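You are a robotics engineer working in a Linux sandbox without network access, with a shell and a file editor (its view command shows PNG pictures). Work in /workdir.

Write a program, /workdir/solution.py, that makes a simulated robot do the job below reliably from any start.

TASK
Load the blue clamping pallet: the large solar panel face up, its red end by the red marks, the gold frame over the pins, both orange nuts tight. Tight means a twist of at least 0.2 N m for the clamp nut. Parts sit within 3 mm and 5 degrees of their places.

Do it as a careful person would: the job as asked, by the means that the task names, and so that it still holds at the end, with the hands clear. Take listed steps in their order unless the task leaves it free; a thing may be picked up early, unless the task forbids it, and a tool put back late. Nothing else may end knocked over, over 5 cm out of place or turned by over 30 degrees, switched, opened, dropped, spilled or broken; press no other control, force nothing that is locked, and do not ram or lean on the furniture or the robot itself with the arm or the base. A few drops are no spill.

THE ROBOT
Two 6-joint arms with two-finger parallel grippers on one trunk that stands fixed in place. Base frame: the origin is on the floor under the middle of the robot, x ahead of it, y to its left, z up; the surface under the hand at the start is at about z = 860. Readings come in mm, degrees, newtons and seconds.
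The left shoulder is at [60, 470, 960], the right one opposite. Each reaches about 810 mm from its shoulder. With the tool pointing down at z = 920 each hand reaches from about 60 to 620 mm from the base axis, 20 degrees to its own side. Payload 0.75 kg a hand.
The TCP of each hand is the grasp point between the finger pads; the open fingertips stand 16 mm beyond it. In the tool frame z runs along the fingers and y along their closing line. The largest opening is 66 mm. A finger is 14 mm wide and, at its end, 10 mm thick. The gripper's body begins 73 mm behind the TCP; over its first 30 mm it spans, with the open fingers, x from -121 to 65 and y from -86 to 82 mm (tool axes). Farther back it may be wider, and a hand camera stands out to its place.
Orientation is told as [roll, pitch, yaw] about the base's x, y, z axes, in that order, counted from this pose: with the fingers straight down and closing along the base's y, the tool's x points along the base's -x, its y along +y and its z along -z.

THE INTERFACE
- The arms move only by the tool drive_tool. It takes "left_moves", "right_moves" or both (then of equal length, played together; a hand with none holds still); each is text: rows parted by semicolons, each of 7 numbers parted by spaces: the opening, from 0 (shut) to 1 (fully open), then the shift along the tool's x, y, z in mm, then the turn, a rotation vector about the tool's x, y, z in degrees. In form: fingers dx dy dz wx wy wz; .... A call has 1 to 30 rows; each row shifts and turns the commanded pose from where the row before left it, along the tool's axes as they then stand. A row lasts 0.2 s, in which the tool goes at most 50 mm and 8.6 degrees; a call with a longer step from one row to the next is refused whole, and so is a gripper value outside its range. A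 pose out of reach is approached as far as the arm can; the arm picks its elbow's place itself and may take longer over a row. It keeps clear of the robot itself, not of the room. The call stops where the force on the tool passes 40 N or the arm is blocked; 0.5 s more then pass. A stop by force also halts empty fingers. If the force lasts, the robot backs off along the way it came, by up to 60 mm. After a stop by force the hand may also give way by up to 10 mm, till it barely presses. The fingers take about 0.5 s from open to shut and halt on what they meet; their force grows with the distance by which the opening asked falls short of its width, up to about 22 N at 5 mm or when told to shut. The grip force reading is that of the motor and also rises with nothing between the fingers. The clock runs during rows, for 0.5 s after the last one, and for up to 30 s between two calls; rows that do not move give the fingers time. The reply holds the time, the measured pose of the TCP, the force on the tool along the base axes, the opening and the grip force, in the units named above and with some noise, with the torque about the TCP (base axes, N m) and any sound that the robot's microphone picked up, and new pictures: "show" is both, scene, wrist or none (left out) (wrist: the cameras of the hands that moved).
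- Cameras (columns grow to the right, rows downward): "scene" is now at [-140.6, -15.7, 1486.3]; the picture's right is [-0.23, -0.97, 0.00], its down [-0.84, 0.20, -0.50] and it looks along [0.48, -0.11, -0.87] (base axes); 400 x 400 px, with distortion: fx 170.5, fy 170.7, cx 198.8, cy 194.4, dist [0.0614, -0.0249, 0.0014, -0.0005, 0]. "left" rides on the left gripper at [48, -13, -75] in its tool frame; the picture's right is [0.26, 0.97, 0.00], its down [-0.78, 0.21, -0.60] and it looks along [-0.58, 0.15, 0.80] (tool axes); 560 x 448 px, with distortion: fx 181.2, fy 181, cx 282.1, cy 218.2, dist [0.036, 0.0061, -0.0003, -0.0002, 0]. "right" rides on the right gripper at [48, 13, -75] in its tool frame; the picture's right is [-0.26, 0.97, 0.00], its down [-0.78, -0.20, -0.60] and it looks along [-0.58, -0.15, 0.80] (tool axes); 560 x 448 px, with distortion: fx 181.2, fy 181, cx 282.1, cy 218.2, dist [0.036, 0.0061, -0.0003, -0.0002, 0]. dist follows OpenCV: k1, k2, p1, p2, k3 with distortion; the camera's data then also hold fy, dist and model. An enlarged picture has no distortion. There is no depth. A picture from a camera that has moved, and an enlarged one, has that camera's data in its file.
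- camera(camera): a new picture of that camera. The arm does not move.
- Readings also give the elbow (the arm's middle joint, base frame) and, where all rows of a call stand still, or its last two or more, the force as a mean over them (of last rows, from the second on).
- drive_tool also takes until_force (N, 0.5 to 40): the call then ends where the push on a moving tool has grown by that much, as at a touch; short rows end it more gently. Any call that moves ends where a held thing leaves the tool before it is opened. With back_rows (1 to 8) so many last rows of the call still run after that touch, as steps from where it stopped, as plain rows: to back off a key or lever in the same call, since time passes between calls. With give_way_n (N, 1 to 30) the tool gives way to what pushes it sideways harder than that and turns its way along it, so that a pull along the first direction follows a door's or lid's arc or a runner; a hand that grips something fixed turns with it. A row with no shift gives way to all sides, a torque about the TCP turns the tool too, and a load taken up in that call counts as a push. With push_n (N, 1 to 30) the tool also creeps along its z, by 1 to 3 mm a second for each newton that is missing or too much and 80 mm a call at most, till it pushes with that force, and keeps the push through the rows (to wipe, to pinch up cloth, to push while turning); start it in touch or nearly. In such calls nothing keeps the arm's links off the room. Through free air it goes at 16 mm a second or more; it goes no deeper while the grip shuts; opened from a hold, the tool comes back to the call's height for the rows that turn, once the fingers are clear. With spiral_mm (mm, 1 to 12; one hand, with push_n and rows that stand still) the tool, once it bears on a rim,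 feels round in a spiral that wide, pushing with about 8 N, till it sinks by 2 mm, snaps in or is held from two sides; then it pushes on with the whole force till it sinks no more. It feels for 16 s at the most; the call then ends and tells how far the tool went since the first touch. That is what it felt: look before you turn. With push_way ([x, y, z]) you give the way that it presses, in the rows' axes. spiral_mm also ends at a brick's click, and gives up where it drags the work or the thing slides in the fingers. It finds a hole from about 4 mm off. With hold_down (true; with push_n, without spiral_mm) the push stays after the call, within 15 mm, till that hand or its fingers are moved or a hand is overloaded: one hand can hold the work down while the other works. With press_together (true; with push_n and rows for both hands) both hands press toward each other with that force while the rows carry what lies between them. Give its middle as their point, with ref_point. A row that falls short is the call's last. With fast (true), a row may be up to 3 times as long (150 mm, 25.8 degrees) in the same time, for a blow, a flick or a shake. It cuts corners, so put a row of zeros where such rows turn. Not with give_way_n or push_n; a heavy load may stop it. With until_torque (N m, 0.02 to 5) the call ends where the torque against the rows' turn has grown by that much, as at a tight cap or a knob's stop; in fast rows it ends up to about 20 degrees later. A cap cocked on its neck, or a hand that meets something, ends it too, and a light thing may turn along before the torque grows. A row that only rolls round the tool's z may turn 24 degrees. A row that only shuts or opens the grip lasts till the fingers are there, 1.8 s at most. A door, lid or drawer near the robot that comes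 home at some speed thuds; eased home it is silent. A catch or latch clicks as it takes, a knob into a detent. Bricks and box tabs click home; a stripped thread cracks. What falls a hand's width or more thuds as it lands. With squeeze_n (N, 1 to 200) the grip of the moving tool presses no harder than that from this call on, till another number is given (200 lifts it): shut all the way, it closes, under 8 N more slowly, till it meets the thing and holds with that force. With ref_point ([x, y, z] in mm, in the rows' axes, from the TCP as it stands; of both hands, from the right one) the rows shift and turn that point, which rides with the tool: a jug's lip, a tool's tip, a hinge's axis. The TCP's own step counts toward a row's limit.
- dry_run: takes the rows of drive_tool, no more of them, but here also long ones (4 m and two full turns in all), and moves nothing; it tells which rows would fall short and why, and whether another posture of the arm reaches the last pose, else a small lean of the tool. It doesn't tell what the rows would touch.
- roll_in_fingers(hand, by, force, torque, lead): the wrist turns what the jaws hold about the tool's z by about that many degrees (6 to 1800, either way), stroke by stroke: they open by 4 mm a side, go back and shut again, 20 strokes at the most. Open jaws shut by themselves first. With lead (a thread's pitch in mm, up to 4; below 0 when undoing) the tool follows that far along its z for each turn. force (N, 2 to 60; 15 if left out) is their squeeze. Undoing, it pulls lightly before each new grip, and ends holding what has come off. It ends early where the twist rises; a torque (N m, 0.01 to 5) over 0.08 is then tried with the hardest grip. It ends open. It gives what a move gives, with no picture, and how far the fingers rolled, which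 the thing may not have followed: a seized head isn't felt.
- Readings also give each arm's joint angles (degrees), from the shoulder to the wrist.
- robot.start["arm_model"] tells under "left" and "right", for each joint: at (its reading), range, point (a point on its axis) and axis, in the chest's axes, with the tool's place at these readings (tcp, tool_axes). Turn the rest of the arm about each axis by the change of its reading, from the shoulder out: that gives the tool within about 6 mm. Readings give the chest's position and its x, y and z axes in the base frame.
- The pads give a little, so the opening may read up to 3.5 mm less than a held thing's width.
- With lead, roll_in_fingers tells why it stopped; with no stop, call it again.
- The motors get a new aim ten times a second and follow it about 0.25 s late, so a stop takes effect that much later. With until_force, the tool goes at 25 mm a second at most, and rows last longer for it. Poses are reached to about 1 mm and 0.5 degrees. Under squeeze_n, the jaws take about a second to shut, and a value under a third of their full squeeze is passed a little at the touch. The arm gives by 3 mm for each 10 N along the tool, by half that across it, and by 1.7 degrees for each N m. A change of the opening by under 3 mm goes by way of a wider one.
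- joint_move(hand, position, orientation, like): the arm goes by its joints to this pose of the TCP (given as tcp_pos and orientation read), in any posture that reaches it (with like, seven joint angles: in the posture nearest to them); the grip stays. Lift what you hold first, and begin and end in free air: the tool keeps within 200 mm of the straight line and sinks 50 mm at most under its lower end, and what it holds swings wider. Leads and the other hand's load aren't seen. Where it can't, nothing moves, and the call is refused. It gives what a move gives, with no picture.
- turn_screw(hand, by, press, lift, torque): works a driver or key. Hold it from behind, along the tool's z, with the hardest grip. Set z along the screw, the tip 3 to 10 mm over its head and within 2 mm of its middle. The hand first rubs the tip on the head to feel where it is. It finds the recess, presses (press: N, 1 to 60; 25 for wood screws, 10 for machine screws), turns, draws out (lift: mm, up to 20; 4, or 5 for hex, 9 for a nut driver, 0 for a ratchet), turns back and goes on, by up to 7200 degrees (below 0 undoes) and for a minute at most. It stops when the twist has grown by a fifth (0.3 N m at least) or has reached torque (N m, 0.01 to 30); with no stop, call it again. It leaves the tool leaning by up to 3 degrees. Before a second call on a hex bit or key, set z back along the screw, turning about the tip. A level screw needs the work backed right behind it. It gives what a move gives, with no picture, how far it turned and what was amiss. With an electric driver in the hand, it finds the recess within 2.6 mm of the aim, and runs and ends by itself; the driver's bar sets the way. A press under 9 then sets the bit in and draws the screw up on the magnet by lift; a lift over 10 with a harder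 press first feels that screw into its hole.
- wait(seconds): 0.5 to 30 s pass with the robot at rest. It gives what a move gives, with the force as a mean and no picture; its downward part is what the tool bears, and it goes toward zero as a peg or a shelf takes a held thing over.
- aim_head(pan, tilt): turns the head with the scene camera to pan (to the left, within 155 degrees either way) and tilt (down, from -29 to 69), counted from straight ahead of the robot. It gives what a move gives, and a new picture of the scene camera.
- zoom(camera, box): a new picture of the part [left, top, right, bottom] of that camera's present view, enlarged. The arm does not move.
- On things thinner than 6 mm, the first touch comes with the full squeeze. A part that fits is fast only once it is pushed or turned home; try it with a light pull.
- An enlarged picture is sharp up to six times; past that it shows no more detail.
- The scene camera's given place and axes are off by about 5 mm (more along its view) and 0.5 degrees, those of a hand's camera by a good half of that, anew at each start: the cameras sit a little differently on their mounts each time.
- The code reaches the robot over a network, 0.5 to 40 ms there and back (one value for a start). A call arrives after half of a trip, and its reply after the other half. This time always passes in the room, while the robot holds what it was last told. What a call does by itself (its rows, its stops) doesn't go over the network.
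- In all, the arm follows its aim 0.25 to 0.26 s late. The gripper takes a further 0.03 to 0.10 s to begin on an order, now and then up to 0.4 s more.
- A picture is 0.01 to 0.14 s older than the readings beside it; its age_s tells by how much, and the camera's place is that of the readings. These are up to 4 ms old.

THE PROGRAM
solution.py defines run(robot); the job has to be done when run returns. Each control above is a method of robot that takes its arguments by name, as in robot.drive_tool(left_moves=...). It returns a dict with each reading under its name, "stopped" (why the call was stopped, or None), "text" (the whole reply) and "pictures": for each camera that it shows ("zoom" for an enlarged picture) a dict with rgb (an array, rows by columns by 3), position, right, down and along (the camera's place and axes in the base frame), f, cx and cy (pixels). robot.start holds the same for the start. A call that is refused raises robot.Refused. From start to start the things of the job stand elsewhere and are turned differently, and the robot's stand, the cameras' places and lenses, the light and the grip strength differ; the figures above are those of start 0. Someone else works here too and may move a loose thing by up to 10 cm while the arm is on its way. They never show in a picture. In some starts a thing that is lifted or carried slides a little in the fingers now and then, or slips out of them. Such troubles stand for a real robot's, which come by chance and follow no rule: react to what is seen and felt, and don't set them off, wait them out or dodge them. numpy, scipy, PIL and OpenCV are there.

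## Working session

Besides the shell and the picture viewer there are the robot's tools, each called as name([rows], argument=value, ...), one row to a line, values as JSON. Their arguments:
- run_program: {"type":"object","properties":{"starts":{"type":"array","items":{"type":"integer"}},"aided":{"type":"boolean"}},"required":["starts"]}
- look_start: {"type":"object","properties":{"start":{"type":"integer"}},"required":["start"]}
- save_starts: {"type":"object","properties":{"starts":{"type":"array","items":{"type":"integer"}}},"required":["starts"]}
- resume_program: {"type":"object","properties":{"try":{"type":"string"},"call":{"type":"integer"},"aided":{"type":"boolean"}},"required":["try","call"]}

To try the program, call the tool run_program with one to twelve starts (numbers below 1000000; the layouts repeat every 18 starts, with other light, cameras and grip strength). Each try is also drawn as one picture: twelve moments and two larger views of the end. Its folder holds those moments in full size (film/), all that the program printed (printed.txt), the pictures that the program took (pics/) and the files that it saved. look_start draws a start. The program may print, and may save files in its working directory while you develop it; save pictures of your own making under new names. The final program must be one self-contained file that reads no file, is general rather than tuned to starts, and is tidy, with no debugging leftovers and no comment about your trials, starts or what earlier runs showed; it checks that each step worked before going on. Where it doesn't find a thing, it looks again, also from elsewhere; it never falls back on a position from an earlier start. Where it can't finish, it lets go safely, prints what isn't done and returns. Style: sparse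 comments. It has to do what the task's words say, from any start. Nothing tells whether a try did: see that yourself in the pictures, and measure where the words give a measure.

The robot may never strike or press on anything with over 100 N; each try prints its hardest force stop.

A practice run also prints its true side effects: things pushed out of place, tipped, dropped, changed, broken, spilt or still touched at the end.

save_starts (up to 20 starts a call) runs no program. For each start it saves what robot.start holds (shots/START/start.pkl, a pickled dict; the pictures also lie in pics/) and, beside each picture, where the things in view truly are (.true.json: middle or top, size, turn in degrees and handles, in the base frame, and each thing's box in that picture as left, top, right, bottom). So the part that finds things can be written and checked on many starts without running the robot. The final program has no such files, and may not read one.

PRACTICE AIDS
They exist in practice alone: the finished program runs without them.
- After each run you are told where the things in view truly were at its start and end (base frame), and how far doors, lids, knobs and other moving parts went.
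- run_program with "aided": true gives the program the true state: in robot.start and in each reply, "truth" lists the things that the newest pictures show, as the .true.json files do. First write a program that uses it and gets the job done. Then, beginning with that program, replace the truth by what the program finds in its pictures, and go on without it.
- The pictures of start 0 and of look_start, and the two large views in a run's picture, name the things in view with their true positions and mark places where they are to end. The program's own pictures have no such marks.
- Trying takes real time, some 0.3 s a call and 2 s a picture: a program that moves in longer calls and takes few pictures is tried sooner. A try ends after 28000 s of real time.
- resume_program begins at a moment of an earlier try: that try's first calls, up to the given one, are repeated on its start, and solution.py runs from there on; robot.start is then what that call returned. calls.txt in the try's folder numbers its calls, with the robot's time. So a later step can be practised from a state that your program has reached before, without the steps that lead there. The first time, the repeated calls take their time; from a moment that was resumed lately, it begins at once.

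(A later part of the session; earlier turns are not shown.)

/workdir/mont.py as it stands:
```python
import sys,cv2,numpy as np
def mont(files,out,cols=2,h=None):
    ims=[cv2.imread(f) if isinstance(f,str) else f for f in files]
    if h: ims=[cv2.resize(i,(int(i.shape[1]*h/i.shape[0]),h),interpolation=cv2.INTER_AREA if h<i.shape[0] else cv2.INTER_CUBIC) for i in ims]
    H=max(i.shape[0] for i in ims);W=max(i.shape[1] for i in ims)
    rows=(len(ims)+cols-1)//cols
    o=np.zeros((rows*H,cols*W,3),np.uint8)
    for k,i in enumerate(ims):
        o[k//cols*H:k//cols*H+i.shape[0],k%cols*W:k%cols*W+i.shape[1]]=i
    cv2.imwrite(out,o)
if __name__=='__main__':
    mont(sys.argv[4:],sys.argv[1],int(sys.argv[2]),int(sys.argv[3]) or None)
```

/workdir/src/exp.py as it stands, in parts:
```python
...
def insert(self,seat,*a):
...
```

View /workdir/runs/059_start165/film.png

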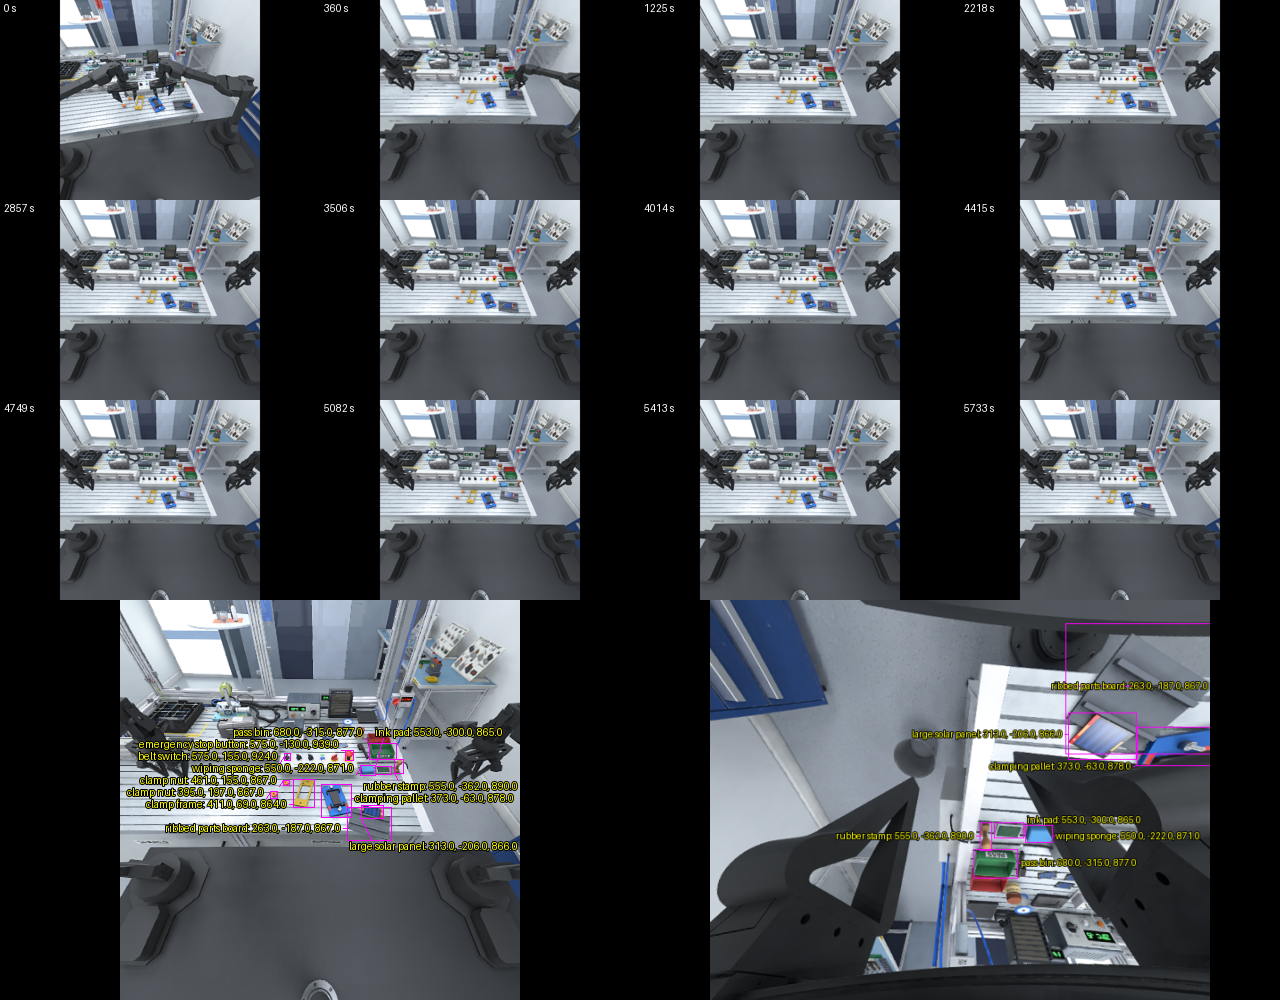

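```bash
cd /workdir && cat src/d_1_scene.py src/d_2_plan.py
```

```text
# ---------------------------------------------------------------- the things on the bench

BENCH_DEPTH = 275.0


def grip_pose(width, tip, station, flip, lean, roll):
    """A tool pose in a part's own frame; `tip` is the height of the higher finger's lowest corner."""
    R = turn((roll, 0, 0)) @ turn((0, 0, flip)) @ turn((0, -lean, 0)) @ DOWN
    height = tip + np.abs(np.sin(np.radians([lean, roll]))) @ (7, -width / 2)
    return pose((station, 0, height), R) @ pose((0, 0, -TIP))


class Part:
    """A loose thing. `T` is where it lies; `seat` is its place on the pallet, once it is there.

    A grip is `width` wide and puts the fingertips at the height `tip`, or at most `slack` higher. Grips farther from
    the middle or more leaning than `seating` allows serve only to move the thing about, or to turn it over.
    A nut is `down` when it has been run down its stud, and `done` when it has borne enough `torque`."""

    def __init__(self, name, shape, doubt, width=0, opening=OPENING, tip=0, slack=3, stations=(0,), flips=(0, 180), leans=(0,),
                 rolls=(0,), seating=(0, 0), seats=(), dragged=False, extra=()):
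        self.name, self.shape, self.doubt, self.seats, self.dragged = name, shape, doubt, seats, dragged
        self.width, self.opening, self.tip, self.slack = width, opening, tip, slack
        self.T = self.seat = None
        self.down = self.done = False
        self.torque, self.stalls = 0.0, 0
        self.boxes = np.array([*shape.boxes, *extra])
        self.half = np.abs(shape.corners[:, :2]).max(0)
        self.middle = max((box[5] for box in self.boxes if box[0] < 0 < box[1] and box[2] < 0 < box[3]), default=0)
        options = np.array(list(itertools.product(stations, flips, leans, rolls)), float)
        self.grips = np.array([grip_pose(width, tip, *option) for option in options])
        station, _, lean, roll = np.abs(options.T)
        self.costs = 25 * (station / self.half[0]) ** 2 + lean / 3 + (lean / 10) ** 2 + (roll / 4) ** 2
        self.placing = np.flatnonzero((station <= seating[0]) & (lean <= seating[1]))
        self.turning = np.flatnonzero((options[:, 0] * self.grips[:, 0, 2] < -8) & (lean > 30))

    @property
    def seating(self):
        """The grips that serve for the part's next step."""
        return self.turning if self.shape is PANEL_BACK else self.placing

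    def leaning(self, places):
        """These level poses, and the same as they would be with one side resting on something."""
        tilts = [(0, 0, 0)] if self.shape is NUT else [(0, 0, 0), (20, 0, 0), (-20, 0, 0), (0, 12, 0), (0, -12, 0)]
        return [T @ pose(R=turn(tilt)) for T in places for tilt in tilts]

    def solids(self):
        return [carry(self.T, points) for points in self.shape.solids]

    def footprint(self):
        x, y = (np.linspace(-h, h, int(h / 5) + 2) for h in self.half)
        return carry(self.T, [(i, j, 0) for i in x for j in y])[:, :2]

    def depth(self, points):
        """How far points lie under this part's upper surface."""
        local = carry(inv(self.T), points)[..., None, :]
        over = ((local[..., :2] > self.boxes[:, [0, 2]] - 1) & (local[..., :2] < self.boxes[:, [1, 3]] + 1)).all(-1)
        return np.where(over, self.boxes[:, 5] - local[..., 2], -99).max(-1)


def room(half, poses, points):
    """The gap between a rectangle at each of these poses and the nearest of the points."""
    gaps = []
    for some in np.array_split(poses, len(poses) // 500 + 1):
        local = (points - some[:, None, :2, 3]) @ some[:, :2, :2]
        gaps.append((np.abs(local) - half).max(-1).min(-1))
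    return np.concatenate(gaps)


def front_edge(views):
    """The x of the bench's front edge: a step in brightness, with a slot every 40 mm behind it."""
    xs = np.arange(190.0, 720)
    ground = np.stack(np.meshgrid(xs, np.arange(-150.0, 400, 4), [TABLE], indexing="ij"), -1)[:, :, 0]
    rows = [view.sample(view.rgb.min(2) / np.percentile(view.rgb, 80), view.project(ground), np.nan) for view in views]
    light = np.nan_to_num(np.ma.median(np.ma.masked_invalid(np.hstack(rows)), 1).filled(0))
    slot = np.minimum(np.roll(light, 8), np.roll(light, -8)) - light
    scores = [slot[k + 20:k + 221:40].sum() + 2 * (light[k + 2:k + 14].mean() - light[k - 12:k - 1].mean()) for k in range(12, 300)]
    return xs[12 + np.argmax(scores)]


class Bench:
    """What lies where, as last seen."""

    def __init__(self, robot):
        self.robot = robot
        self.pallet = Part("pallet", PALLET, (15, 15, 15, 6, 6, 8), 58.3, tip=12, stations=(-35, 35), leans=(0, 10, 20, 30, 36), dragged=True)
        self.panel = Part("panel", PANEL, (15, 15, 15, 12, 12, 8), 50, 59, slack=1, stations=(-27, -16, -8, 0, 8, 16, 27),
                          leans=(-10, 0, 10, 20, 30, 35), rolls=(-13, -7, 0, 7, 13), seating=(27, 30), seats=[flat(0, 0, PAD_TOP)])
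        self.frame = Part("frame", FRAME, (15, 15, 15, 10, 6, 8), 56, tip=1.5, stations=(-55, 0, 55), leans=(-10, 0, 10, 20, 30, 36),
                          seating=(0, 20), seats=[flat(0, 0, PAD_TOP + 3)], dragged=True)
        self.nuts = [Part("nut", NUT, (15, 15, 4, 0.2, 0.2, 0.2), 25, 38, tip=5, flips=range(0, 360, 30), leans=(0, 15, 30),
                          seats=[flat(x, 0, STUD_TOP) for x in (STUD_X, -STUD_X)]) for _ in range(2)]
        self.board = Part("board", BOARD, (15, 15, 2, 1, 1, 8), extra=RIBS)
        self.parts = [self.pallet, self.frame, self.panel, *self.nuts, self.board]
        self.front = self.right = None

    def loose(self, *but):
        return [p for p in self.parts if p.T is not None and p.seat is None and p not in but]

    def open_seats(self, part):
        if part.seat is not None:
            return [part.seat]
        taken = [nut.seat[0, 3] for nut in self.nuts if nut.seat is not None]
        return [seat for seat in part.seats if seat[0, 3] not in taken]

    def put(self, part, T):
        part.T = T
        for rider in self.parts:
            if rider.seat is not None and part is self.pallet:
                rider.T = T @ rider.seat

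    def fit(self, part, views, guesses, doubt=None, enough=1.1):
        """The best fit from these guesses, or None where the part does not show there. The first is also tried at close range."""
        def merit(fit):
            sunk = carry(fit.T, part.shape.corners)[:, 2].min() < TABLE - 8
            return fit.count * fit.share ** 2 * (0.5 if sunk else 1)

        if part is self.pallet and not self.frame.done:
            views = [view.without_colour(GOLD) for view in views]
        fits = [Fit(views, part.shape, T, doubt or part.doubt, (6, 4, 3, 3)) for T in guesses[:1]]
        for T in guesses:
            if not any(f.share > enough and f.count > 100 for f in fits):
                fits.append(Fit(views, part.shape, T, doubt or part.doubt))
        fit = max(fits, key=merit, default=None)
        if fit: note("  fit", part.name, len(VIEWS) - 1, fit.count, fit.share, brief(fit.T), fit.spread)  # dev
        if fit and VIEWS and views[0].pic is VIEWS[-1]["pic"]: VIEWS[-1]["fits"].append((shape_name(part.shape), fit.T, views[0].hidden))  # dev
        if fit is None or fit.count < 30 or fit.share < 0.45:
            return None
        turned = fit.T @ flat(0, 0, 0, 180)
        if part.shape in END_MARKS and END_MARKS[part.shape](views, turned) > END_MARKS[part.shape](views, fit.T) + 1:
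            note("  FLIP", part.name)  # dev
            fit.T = turned
        return fit

    def seek(self, part, views, area, levels, yaws=range(0, 360, 5), count=1):
        yaws = [np.median(yaws)] if part in self.nuts else yaws
        places = [place for level in levels for place in search(views, part.shape, area, level, yaws, count)]
        note("  seek", part.name, [(round(float(s), 2), brief(T)[:4]) for s, T in places])  # dev
        return [T for score, T in places if score > max(0.06, 0.6 * max(score for score, _ in places))]

    def scene_views(self, pan, tilt):
        whole = self.robot.aim_head(pan=pan, tilt=tilt)["pictures"]["scene"]
        near, far = (240, 620) if self.front is None else (self.front, self.front + BENCH_DEPTH + 80)
        views = []
        for y in (-280, 20, 320):
            uv = project(whole, carry(inv(camera_pose(whole)), corners((near, far, y - 170, y + 170, TABLE, TABLE))))
            pic = self.robot.zoom(camera="scene", box=box_round(whole, uv, 6))["pictures"]["zoom"]
            views.append(View(pic, camera_pose(pic)))
        return views

    def survey(self, views, sought):
        """Find these parts, unless they are on the pallet. Tells which are still missing; the board can be done without."""
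        if self.front is None:
            self.front = front_edge(views)
            note("front", self.front)  # dev
        found = [part for part in self.parts if part not in (*sought, self.board)]
        for part in sought:
            if part in self.nuts and part.seat is not None and not part.down and self.pallet in found:
                fit = self.fit(part, views, [part.T], (5, 5, 2, 0.2, 0.2, 0.2))
                if fit is None or np.linalg.norm(fit.T[:3, 3] - part.T[:3, 3]) > 7:
                    part.seat = None
            if part.seat is not None or self.find(part, views, found):
                found.append(part)
        return [part for part in sought if part not in (*found, self.board)]

    def sightings(self, part, views, found):
        """Fits of a part: on the front of the bench, then all round its last place, then on top of the pallet."""
        area = (self.front - 10, self.front + BENCH_DEPTH, -420, 580)
        others = [p for p in self.parts if p is not self.pallet and (p in self.nuts and p.seat is not None or p in found and p.seat is None)]
        clear = [view.without([solid for other in others for solid in other.solids()]) for view in views]
        free = [view.without(self.pallet.solids()) for view in clear] if self.pallet in found else clear
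        doubt = (15, 15, 15, 12, 12, 8) if part is self.panel else (15, 15, 1, 0.5, 0.5, 8)
        for part.shape in (PANEL, PANEL_BACK) if part is self.panel else (part.shape,):
            yield self.fit(part, free, self.seek(part, free, area, [TABLE], count=3), doubt)
            if part.T is not None:
                yield self.fit(part, free, self.seek(part, free, around(part.T, 115), [TABLE], count=2), doubt)
            if self.pallet in found and part is not self.board:
                places = self.seek(part, clear, around(self.pallet.T, 110), [TABLE + 15, TABLE + 30], count=2)
                yield self.fit(part, clear, part.leaning(places))

    def plausible(self, part, views, fit):
        """The pallet's ends look much like the panel's face, and the ink pad further behind much like its back."""
        if part.shape is PANEL:
            return red_marks(PANEL, views, fit.T) > 1
        return part.shape is not PANEL_BACK or fit.T[0, 3] < self.front + BENCH_DEPTH + 10

    def find(self, part, views, found):
        fit = next((fit for fit in self.sightings(part, views, found) if fit and self.plausible(part, views, fit)), None)
        if fit:
            self.put(part, fit.T)
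            if part in self.nuts and self.frame.done:
                x, y, z = carry(inv(self.pallet.T), fit.T[:3, 3])
                for seat in self.open_seats(part):
                    if np.hypot(x - seat[0, 3], y) < 7 and z > FRAME_TOP - 6:
                        part.seat = flat(seat[0, 3], 0, FRAME_TOP)
        return fit is not None


def around(T, reach):
    return T[0, 3] - reach, T[0, 3] + reach, T[1, 3] - reach, T[1, 3] + reach


def key_hole(views, T):
    """How much the spot where the frame's key hole should be differs from the gold beside it."""
    spots = np.array([(x, y, 0) for x in (-1, 0, 1) for y in (-1, 0, 1)]) + (*KEY, 8)
    pairs = [(view.colour_at(carry(T, spots)), view.colour_at(carry(T, spots - (0, 12, 0)))) for view in views]
    return max((np.linalg.norm(hole.mean(0) - gold.mean(0)) / 25 for hole, gold in pairs if len(hole) and len(gold)), default=np.nan)


def red_marks(shape, views, T):
    """How red the spots are where a shape's red marks should be."""
    spots = [(x, y, box[5]) for box in shape.boxes[shape.boxes[:, 6] == RED]
             for x in np.linspace(*box[:2], 5)[1:-1] for y in np.linspace(*box[2:4], 12)[1:-1]]
    r, g, b = np.log(np.vstack([view.colour_at(carry(T, spots)) for view in views]) + 12).T
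    return excess(np.median(r - g - excess(g, b)), 0) / 0.12 if len(r) > 5 else 0


END_MARKS = {FRAME: key_hole, PANEL: functools.partial(red_marks, PANEL), PALLET: functools.partial(red_marks, PALLET)}


# ---------------------------------------------------------------- choosing grips and moves

BARRED = 1000.0
SPARE = 12.0
BRACES = np.array([flat(0, 0, 0, flip) @ grip_pose(0, 4, 4, 0, 52, 0) for flip in (0, -20, 20, -36, 36)])
TIPPING = flat(-28, 0, 112) @ grip_pose(0, 0, 0, 0, -68, 0)
BODY = np.array([(x, y * side, -73.0) for x, y in ((-121, 30), (-38, 86), (32, 86), (65, 28)) for side in (1, -1)])


def bar(over):
    return np.where(over > 0, BARRED + 10 * over, 0)


class Planner:
    """Costs come as arrays over (..., hand, grip); BARRED or more means that it cannot be done."""

    def __init__(self, bench):
        self.bench = bench

    def strain(self, tools, spare=0.0):
        """The cost of tool poses, by the arm's reach and by the room under the gripper's body."""
        body = carry_all(tools, BODY)
        floor = TABLE + np.interp(body[..., 0] - self.bench.front, (270, 280, 310, 320), (38, 66, 66, 88))
        overs = [np.maximum(overreach(hand, tools) + spare, 2 * (floor - body[..., 2]).max(-1)) for hand in SIDE]
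        return np.stack([bar(over) + 0.2 * excess(over, -25) for over in overs], -2)

    def taking(self, part):
        """The cost of gripping a part where it lies, with the things round it in the fingers' way."""
        lowest = carry(part.T, part.shape.corners)[:, 2].min() - TABLE
        tools = raised(part.T, -lowest if lowest < 2.5 else 0) @ part.grips
        across = np.linspace(part.width / 2 + 2, part.opening / 2 + 10, 6)
        tips = carry_all(tools, np.array([(x, y, TIP) for x in (-7, 0, 7) for y in (*across, *-across)]))
        others = [p for p in self.bench.parts if p.T is not None and p is not part and (p.seat is None or part is not self.bench.pallet)]
        rise = np.max([TABLE - tips[..., 2]] + [p.depth(tips) for p in others], (0, 2))
        return self.strain(tools) + bar(rise - part.slack) + 4 * np.clip(rise, -2, 3) + 8 + 60 * np.abs(tools[:, 2, 1]) + part.costs

    def bracing(self, nut, poses, spare=0.0):
        """The cost of steadying the pallet against a nut's twist; the hand must come from its own side."""
        tools = poses[..., None, :, :] @ braces(nut)
        across = np.stack([-SIDE[hand] * tools[..., 1, 2] for hand in SIDE], -2)
        return self.strain(tools, spare) + bar(100 * (0.5 - across)) - 20 * (across - 0.8) + (0, 5, 5, 14, 14)

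    def tipping(self, panel):
        """Tool poses that hold a panel just past upright over a free place, and their cost."""
        goals, cost = self.free_places(panel, margin=22)
        tools = flats(goals) @ TIPPING
        return tools, self.strain(tools) + cost + 0.5 * excess(self.bench.front + 110, goals[:, 0])

    def seating(self, part, pallet, grips):
        """The cost of holding a part in its seat, with the pallet where it is or at supposed poses."""
        poses, spare = (self.bench.pallet.T, 0) if pallet is None else (pallet, SPARE)
        if part.down:
            tools = (poses @ part.seat)[..., None, :, :] @ part.grips[grips]
            facing = np.sign(part.seat[0, 3]) * part.grips[grips, 0, 0]
            return self.strain(tools, spare) + bar(facing - 0.1) + self.bracing(part, poses, spare).min(-1, keepdims=True)[..., ::-1, :]
        if part.shape is PANEL_BACK:
            return self.tipping(part)[1].min(-1, keepdims=True, initial=BARRED) + np.zeros(poses.shape[:-2] + (1, 1))
        if part in self.bench.nuts:
            tools = [(poses @ seat)[..., None, :, :] @ part.grips[part.seating] for seat in self.bench.open_seats(part)]
            return sum(self.strain(each, spare).min(-1, keepdims=True) for each in tools)
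        return self.strain((poses @ part.seats[0])[..., None, :, :] @ part.grips[grips], spare)

    def loading(self, part, pallet=None, lies=None):
        """The cost of bringing a part to its seat with one of its seating grips; `lies` are supposed poses of it."""
        if lies is not None:
            grips = part.seating[np.abs(part.grips[part.seating, 2, 1]) < 0.01]
            return self.strain(lies[:, None] @ part.grips[grips], SPARE) + part.costs[grips] + self.seating(part, None, grips)
        if part.seat is not None and pallet is not None:
            return self.seating(part, pallet, part.seating)
        take = self.taking(part)[:, part.seating]
        few = np.arange(len(part.seating)) if pallet is None else np.unique(take.argsort()[:, :30])
        return take[:, few] + self.seating(part, pallet, part.seating[few])

    def gap(self, part, places, *ignored):
        """The free room round a part at these places."""
        bench, poses = self.bench, flats(places.reshape(-1, 3))
        middle = np.abs(poses[:, 0, 3] - bench.front - BENCH_DEPTH / 2)
        along, across = (np.abs(poses[:, :2, :2]) @ part.half).T
        gap = np.minimum(BENCH_DEPTH / 2 + 8 - middle - along, poses[:, 1, 3] - across - bench.right)
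        for other in bench.loose(part, *ignored):
            near = np.linalg.norm(poses[:, :2, 3] - other.T[:2, 3], axis=1) < np.hypot(*part.half) + np.hypot(*other.half) + 40
            if near.any():
                gap[near] = np.minimum(gap[near], room(part.half, poses[near], other.footprint()))
        return gap.reshape(places.shape[:-1])

    def free_places(self, part, dragged=False, turning=True, margin=18):
        """Places that the part can be brought to, each with a cost for its distance and its lack of room."""
        start, front = place_of(part.T), self.bench.front
        turns = [0] if part in self.bench.nuts or not turning else range(-105, 106, 15) if dragged else range(-180, 180, 20)
        xs, ys = np.arange(front + 25, front + BENCH_DEPTH, 10), np.arange(self.bench.right + 25, 400, 10)
        goals = np.array(list(itertools.product(xs, ys, start[2] + np.array(turns))))
        goals = goals[self.gap(part, goals) > margin]
        if dragged:
            under = [other for other in self.bench.loose(part) if room(part.half, part.T[None], other.footprint())[0] < -4]
            least = min(margin if turning else margin / 4, self.gap(part, start, *under) - 2)
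            for t in np.arange(1, 10) / 10:
                goals = goals[self.gap(part, start + (goals - start) * t, *under) > least]
        gap = self.gap(part, goals)
        return goals, 0.03 * np.linalg.norm(goals - start, axis=1) + 0.3 * excess(40, gap) + 3 * excess(21, gap)

    def best_move(self, part, outlook):
        """The move of a part after which `outlook` of its pose is lowest: (cost, hand, grip, place)."""
        dragged = part.dragged and part.T[2, 3] < TABLE + 5
        goals, cost = self.free_places(part, dragged, margin=14 if dragged else 18)
        taking = self.taking(part)
        tried = np.unique(taking.argsort()[:, :20])
        tools = flats(goals)[:, None] @ part.grips[tried]
        grips = taking[:, tried] + self.strain(tools, SPARE / 2)
        for k, hand in enumerate(SIDE):
            spin = sum(heading(hand, tools)) - sum(heading(hand, part.T @ part.grips[tried]))
            grips[:, k] += BARRED * (dragged & (np.abs(spin - goals[:, 2:] + yaw_of(part.T)) > 90))
        able = grips.min((1, 2), initial=np.inf) < BARRED
        if not able.any():
            return np.inf, None, None, None
        goals, grips = goals[able], grips[able]
        total = grips + (cost[able] + outlook(flats(goals)))[:, None, None]
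        goal, hand, grip = np.unravel_index(np.where(grips < BARRED, total, np.inf).argmin(), total.shape)
        return total[goal, hand, grip], list(SIDE)[hand], tried[grip], goals[goal]

    def next_move(self, part, later):
        """What to move so that a part can be loaded: (thing, hand, grip, place), or None where no grip helps."""
        pallet = self.bench.pallet

        def ahead(poses=None):
            return 0.02 * sum(cheapest(self.loading(other, poses)) for other in later)

        def part_move():
            return (*self.best_move(part, lambda poses: cheapest(self.loading(part, lies=poses)) + ahead()), part)

        def making_room(poses):
            totals, stands = np.full(len(poses), np.inf), pallet.T
            useful = np.flatnonzero(cheapest(self.seating(part, poses, part.seating)) < BARRED)
            for k in useful[::len(useful) // 25 + 1]:
                pallet.T = poses[k]
                totals[k] = part_move()[0]
            pallet.T = stands
            return totals

        moves = [(*self.best_move(pallet, lambda poses: cheapest(self.loading(part, poses)) + ahead(poses)), pallet)]
        if part.seat is None:
            moves.append(part_move())
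            if min(move[0] for move in moves) >= BARRED:
                moves.append((*self.best_move(pallet, making_room), pallet))
        cost, hand, grip, place, thing = min(moves, key=lambda move: move[0])
        note("PLAN", part.name, np.array([m[0] for m in moves]))  # dev
        nearer = cost < self.loading(part).min() + ahead() and (part.seat is not None or self.taking(part).min() < BARRED)
        return (thing, hand, grip, place) if cost < BARRED or nearer else None

    def best_place(self, part, hand, grip):
        """Where to lay down a part that this hand holds by this grip."""
        goals, cost = self.free_places(part)
        if not len(goals):
            raise Trouble("there is no room for the %s" % part.name)
        strain = self.strain(flats(goals)[:, None] @ grip, SPARE / 2)[:, list(SIDE).index(hand), 0]
        return goals[(cost + strain + 9 * strain * (strain >= BARRED) + cheapest(self.loading(part, lies=flats(goals)))).argmin()]

    def best_slide(self, part):
        """How to draw a part that no grip fits to the nearest place where one does: (hand, the tool's lean, way)."""
        for margin in (18, 12, 4):
            goals, cost = self.free_places(part, dragged=True, turning=False, margin=margin)
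            cost = 5 * cost + cheapest(self.strain(flats(goals)[:, None] @ part.grips, 2 * SPARE) + part.costs)
            ways = np.c_[goals[:, :2] - part.T[:2, 3], np.zeros(len(goals))]
            options = []
            for (k, hand), lean in itertools.product(enumerate(SIDE), (0, 15, 25, 33)):
                tools = np.tile(touch_pose(part, hand, lean), (len(ways) + 1, 1, 1))
                tools[1:, :3, 3] += ways
                strain = self.strain(tools, SPARE / 2)[k]
                options += [(total, hand, lean, way) for total, way in zip(cost + strain[0] + strain[1:] + lean / 2, ways)
                            if total < BARRED and np.linalg.norm(way) > 10]
            if options:
                return min(options, key=lambda option: option[0])[1:]
        raise Trouble("the %s cannot be brought to the pallet" % part.name)


def braces(nut):
    """Tool poses on the pallet that straddle the other nut and lean well away from this one."""
    return flat(-nut.seat[0, 3], 0, FRAME_TOP, 0 if nut.seat[0, 3] > 0 else 180) @ BRACES


def touch_pose(part, hand, lean):
    """The shut fingertips on the middle of a part, pointing away from the shoulder."""
    x, y, z = carry(part.T, (0, 0, part.middle))
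    return flat(x, y, z, np.degrees(np.arctan2(y - shoulder(hand)[1], x - shoulder(hand)[0]))) @ grip_pose(0, 0, 0, 0, lean, 0)


def cheapest(cost):
    return cost.min((-2, -1))
```

```bash
cd /workdir && ls runs/059_start165/pics | head -60; cat runs/059_start165/pics/019_*.json 2>/dev/null| head -30; cat dv.py; grep -n "aim_head" runs/059_start165/calls.txt | awk '{printf "%s ", $1}' | sed 's/[0-9]*://g'
```

```text
000_left.json
000_left.png
000_right.json
000_right.png
000_scene.json
000_scene.png
005_zoom.json
005_zoom.png
007_zoom.json
007_zoom.png
008_scene.json
008_scene.png
009_zoom.json
009_zoom.png
010_zoom.json
010_zoom.png
011_zoom.json
011_zoom.png
014_zoom.json
014_zoom.png
015_zoom.json
015_zoom.png
017_zoom.json
017_zoom.png
018_zoom.json
018_zoom.png
021_zoom.json
021_zoom.png
022_zoom.json
022_zoom.png
023_zoom.json
023_zoom.png
026_zoom.json
026_zoom.png
032_zoom.json
032_zoom.png
037_zoom.json
037_zoom.png
047_zoom.json
047_zoom.png
049_zoom.json
049_zoom.png
057_scene.json
057_scene.png
058_zoom.json
058_zoom.png
059_zoom.json
059_zoom.png
060_zoom.json
060_zoom.png
063_zoom.json
063_zoom.png
064_zoom.json
064_zoom.png
066_zoom.json
066_zoom.png
067_zoom.json
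067_zoom.png
069_zoom.json
069_zoom.png
import pickle,json,sys,time,glob
for _f in ['a_geom','b_vision','c_arm','dev_note']+sorted(f.split('/')[-1][:-3] for f in glob.glob('/workdir/src/d_*.py')):
    exec(compile(open(f'/workdir/src/{_f}.py').read(),_f,'exec'))
from mont import mont
def draw(view,items,scale=1):
    im=np.clip(view.rgb[...,::-1],0,255).astype(np.uint8).copy()
    im[view.hidden>0]=(im[view.hidden>0]*.8+np.array([40,0,40])).astype(np.uint8)
    if scale!=1: im=cv2.resize(im,None,fx=scale,fy=scale,interpolation=cv2.INTER_CUBIC)
    for shape,T,*hid in items:
        v=copy.copy(view)
        if hid: v.hidden=hid[0]
        p,uv,n,off=match_edges(v,shape,T,3)
        for q,o in zip(view.project(carry(T,p)),off):
            cv2.circle(im,tuple(int(round(v)) for v in (q+.5)*scale-.5),1,(0,255,0) if abs(o)<1.2 else (0,255,255) if np.isfinite(o) else (0,0,255),-1)
    return im
def rundir(run):
    g=glob.glob(f'/workdir/runs/{run}') or sorted(glob.glob(f'/workdir/runs/{run}*'));return g[0]
def views(run):
    out=[]
    for d in pickle.load(open(rundir(run)+'/views.pkl','rb')):
        v=View(d['pic'],d['at']);v.hidden=d['hidden'];v.d=d;out.append(v)
    return out
def calls(run): return pickle.load(open(rundir(run)+'/calls.pkl','rb'))
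def up(im): return im[::-1,::-1].copy()
def oneview(run,k):
    d=pickle.load(open(rundir(run)+'/views.pkl','rb'))[k];v=View(d['pic'],d['at']);v.hidden=d['hidden'];v.d=d;return v
7 49 102 157 209 262 314 367 417 470 519 571 622 676 730 785 836 889 940 993 1043 1096 1146 1198 1247 1298 1351 1406 1456 1509 1559 1612 1662 1717 1767 1819 1869 1918 1968 2019 2069 2118 2170 2221 2272 2324 2376 2430 2480 2533 2583 2636 2686 2736 2786 2839 2891 2944 2995 3048 3098 3152 3204 3258 3310 3362 3412 3462 3490 3540 
```

```bash
cd /workdir && python3 - <<'E'
import cv2,glob
from mont import mont
fs=sorted(glob.glob('runs/059_start165/pics/*_zoom.png'),key=lambda f:int(f.split('/')[-1].split('_')[0]))
sel=fs[2:3]+fs[7:14]+fs[14:15]+fs[19:23]
ims=[]
for f in sel[:12]:
    im=cv2.imread(f);im=cv2.resize(im,(500,400));cv2.putText(im,f.split('/')[-1],(5,20),0,.7,(0,0,255),2);ims.append(im)
mont(ims,'tmp/a.png',4)
E
```

```text
(no output)
```

View /workdir/tmp/a.png

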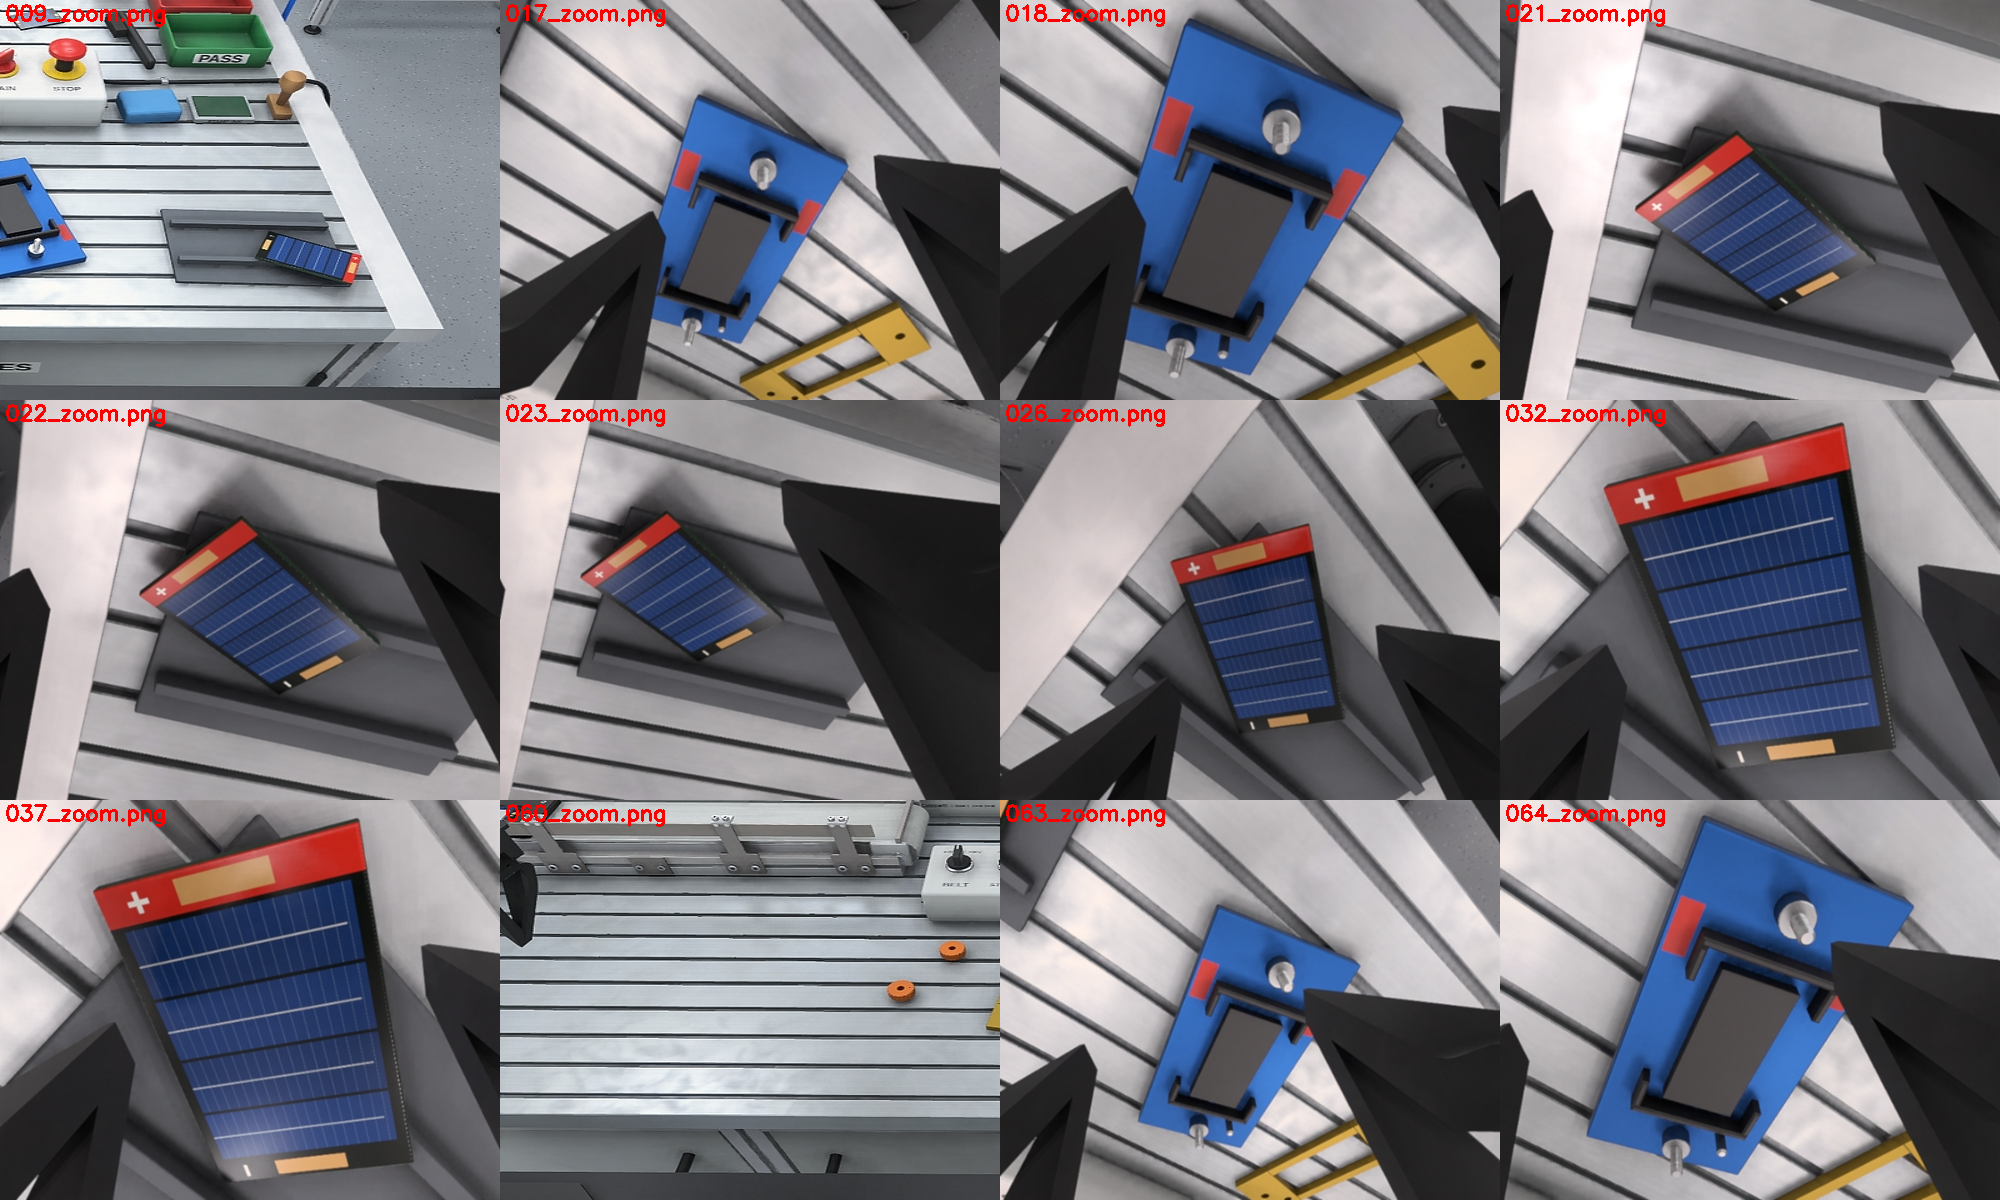

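```bash
cd /workdir && cat > tmp/pv.py <<'E'
import cv2,glob,sys
sys.path.insert(0,'/workdir')
from mont import mont
run=glob.glob('/workdir/runs/%s*'%sys.argv[1])[0]
ims=[]
for n in sys.argv[2:]:
    f=glob.glob(run+'/pics/%03d_*.png'%int(n))[0]
    im=cv2.imread(f);im=cv2.resize(im,(450,360));cv2.putText(im,f.split('/')[-1],(5,20),0,.7,(0,0,255),2);ims.append(im)
mont(ims,'/workdir/tmp/a.png',4)
E
ls runs/059_start165/pics/*.png | sed 's/.*\///; s/.png//' | sort -n | head -70 | tr '\n' ' '; python3 tmp/pv.py 059_start165 47 49 58 66 67 69 71 
```

```text
000_left 000_right 000_scene 005_zoom 007_zoom 008_scene 009_zoom 010_zoom 011_zoom 014_zoom 015_zoom 017_zoom 018_zoom 021_zoom 022_zoom 023_zoom 026_zoom 032_zoom 037_zoom 047_zoom 049_zoom 057_scene 058_zoom 059_zoom 060_zoom 063_zoom 064_zoom 066_zoom 067_zoom 069_zoom 072_zoom 118_scene 119_zoom 120_zoom 121_zoom 124_zoom 125_zoom 127_zoom 128_zoom 129_zoom 132_zoom 178_scene 179_zoom 180_zoom 181_zoom 183_zoom 184_zoom 187_zoom 188_zoom 189_zoom 192_zoom 234_scene 235_zoom 236_zoom 237_zoom 239_zoom 240_zoom 242_zoom 243_zoom 245_zoom 248_zoom 290_scene 291_zoom 292_zoom 293_zoom 295_zoom 296_zoom 298_zoom 299_zoom 300_zoom Traceback (most recent call last):
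  File "/workdir/tmp/pv.py", line 7, in <module>
    f=glob.glob(run+'/pics/%03d_*.png'%int(n))[0]
      ~~~~~~~~~~~~~~~~~~~~~~~~~~~~~~~~~~~~~~~~^^^
IndexError: list index out of range
```

```bash
cd /workdir && python3 tmp/pv.py 059_start165 47 49 58 66 67 72 119 128 179 188 235 291
```

```text
(no output)
```

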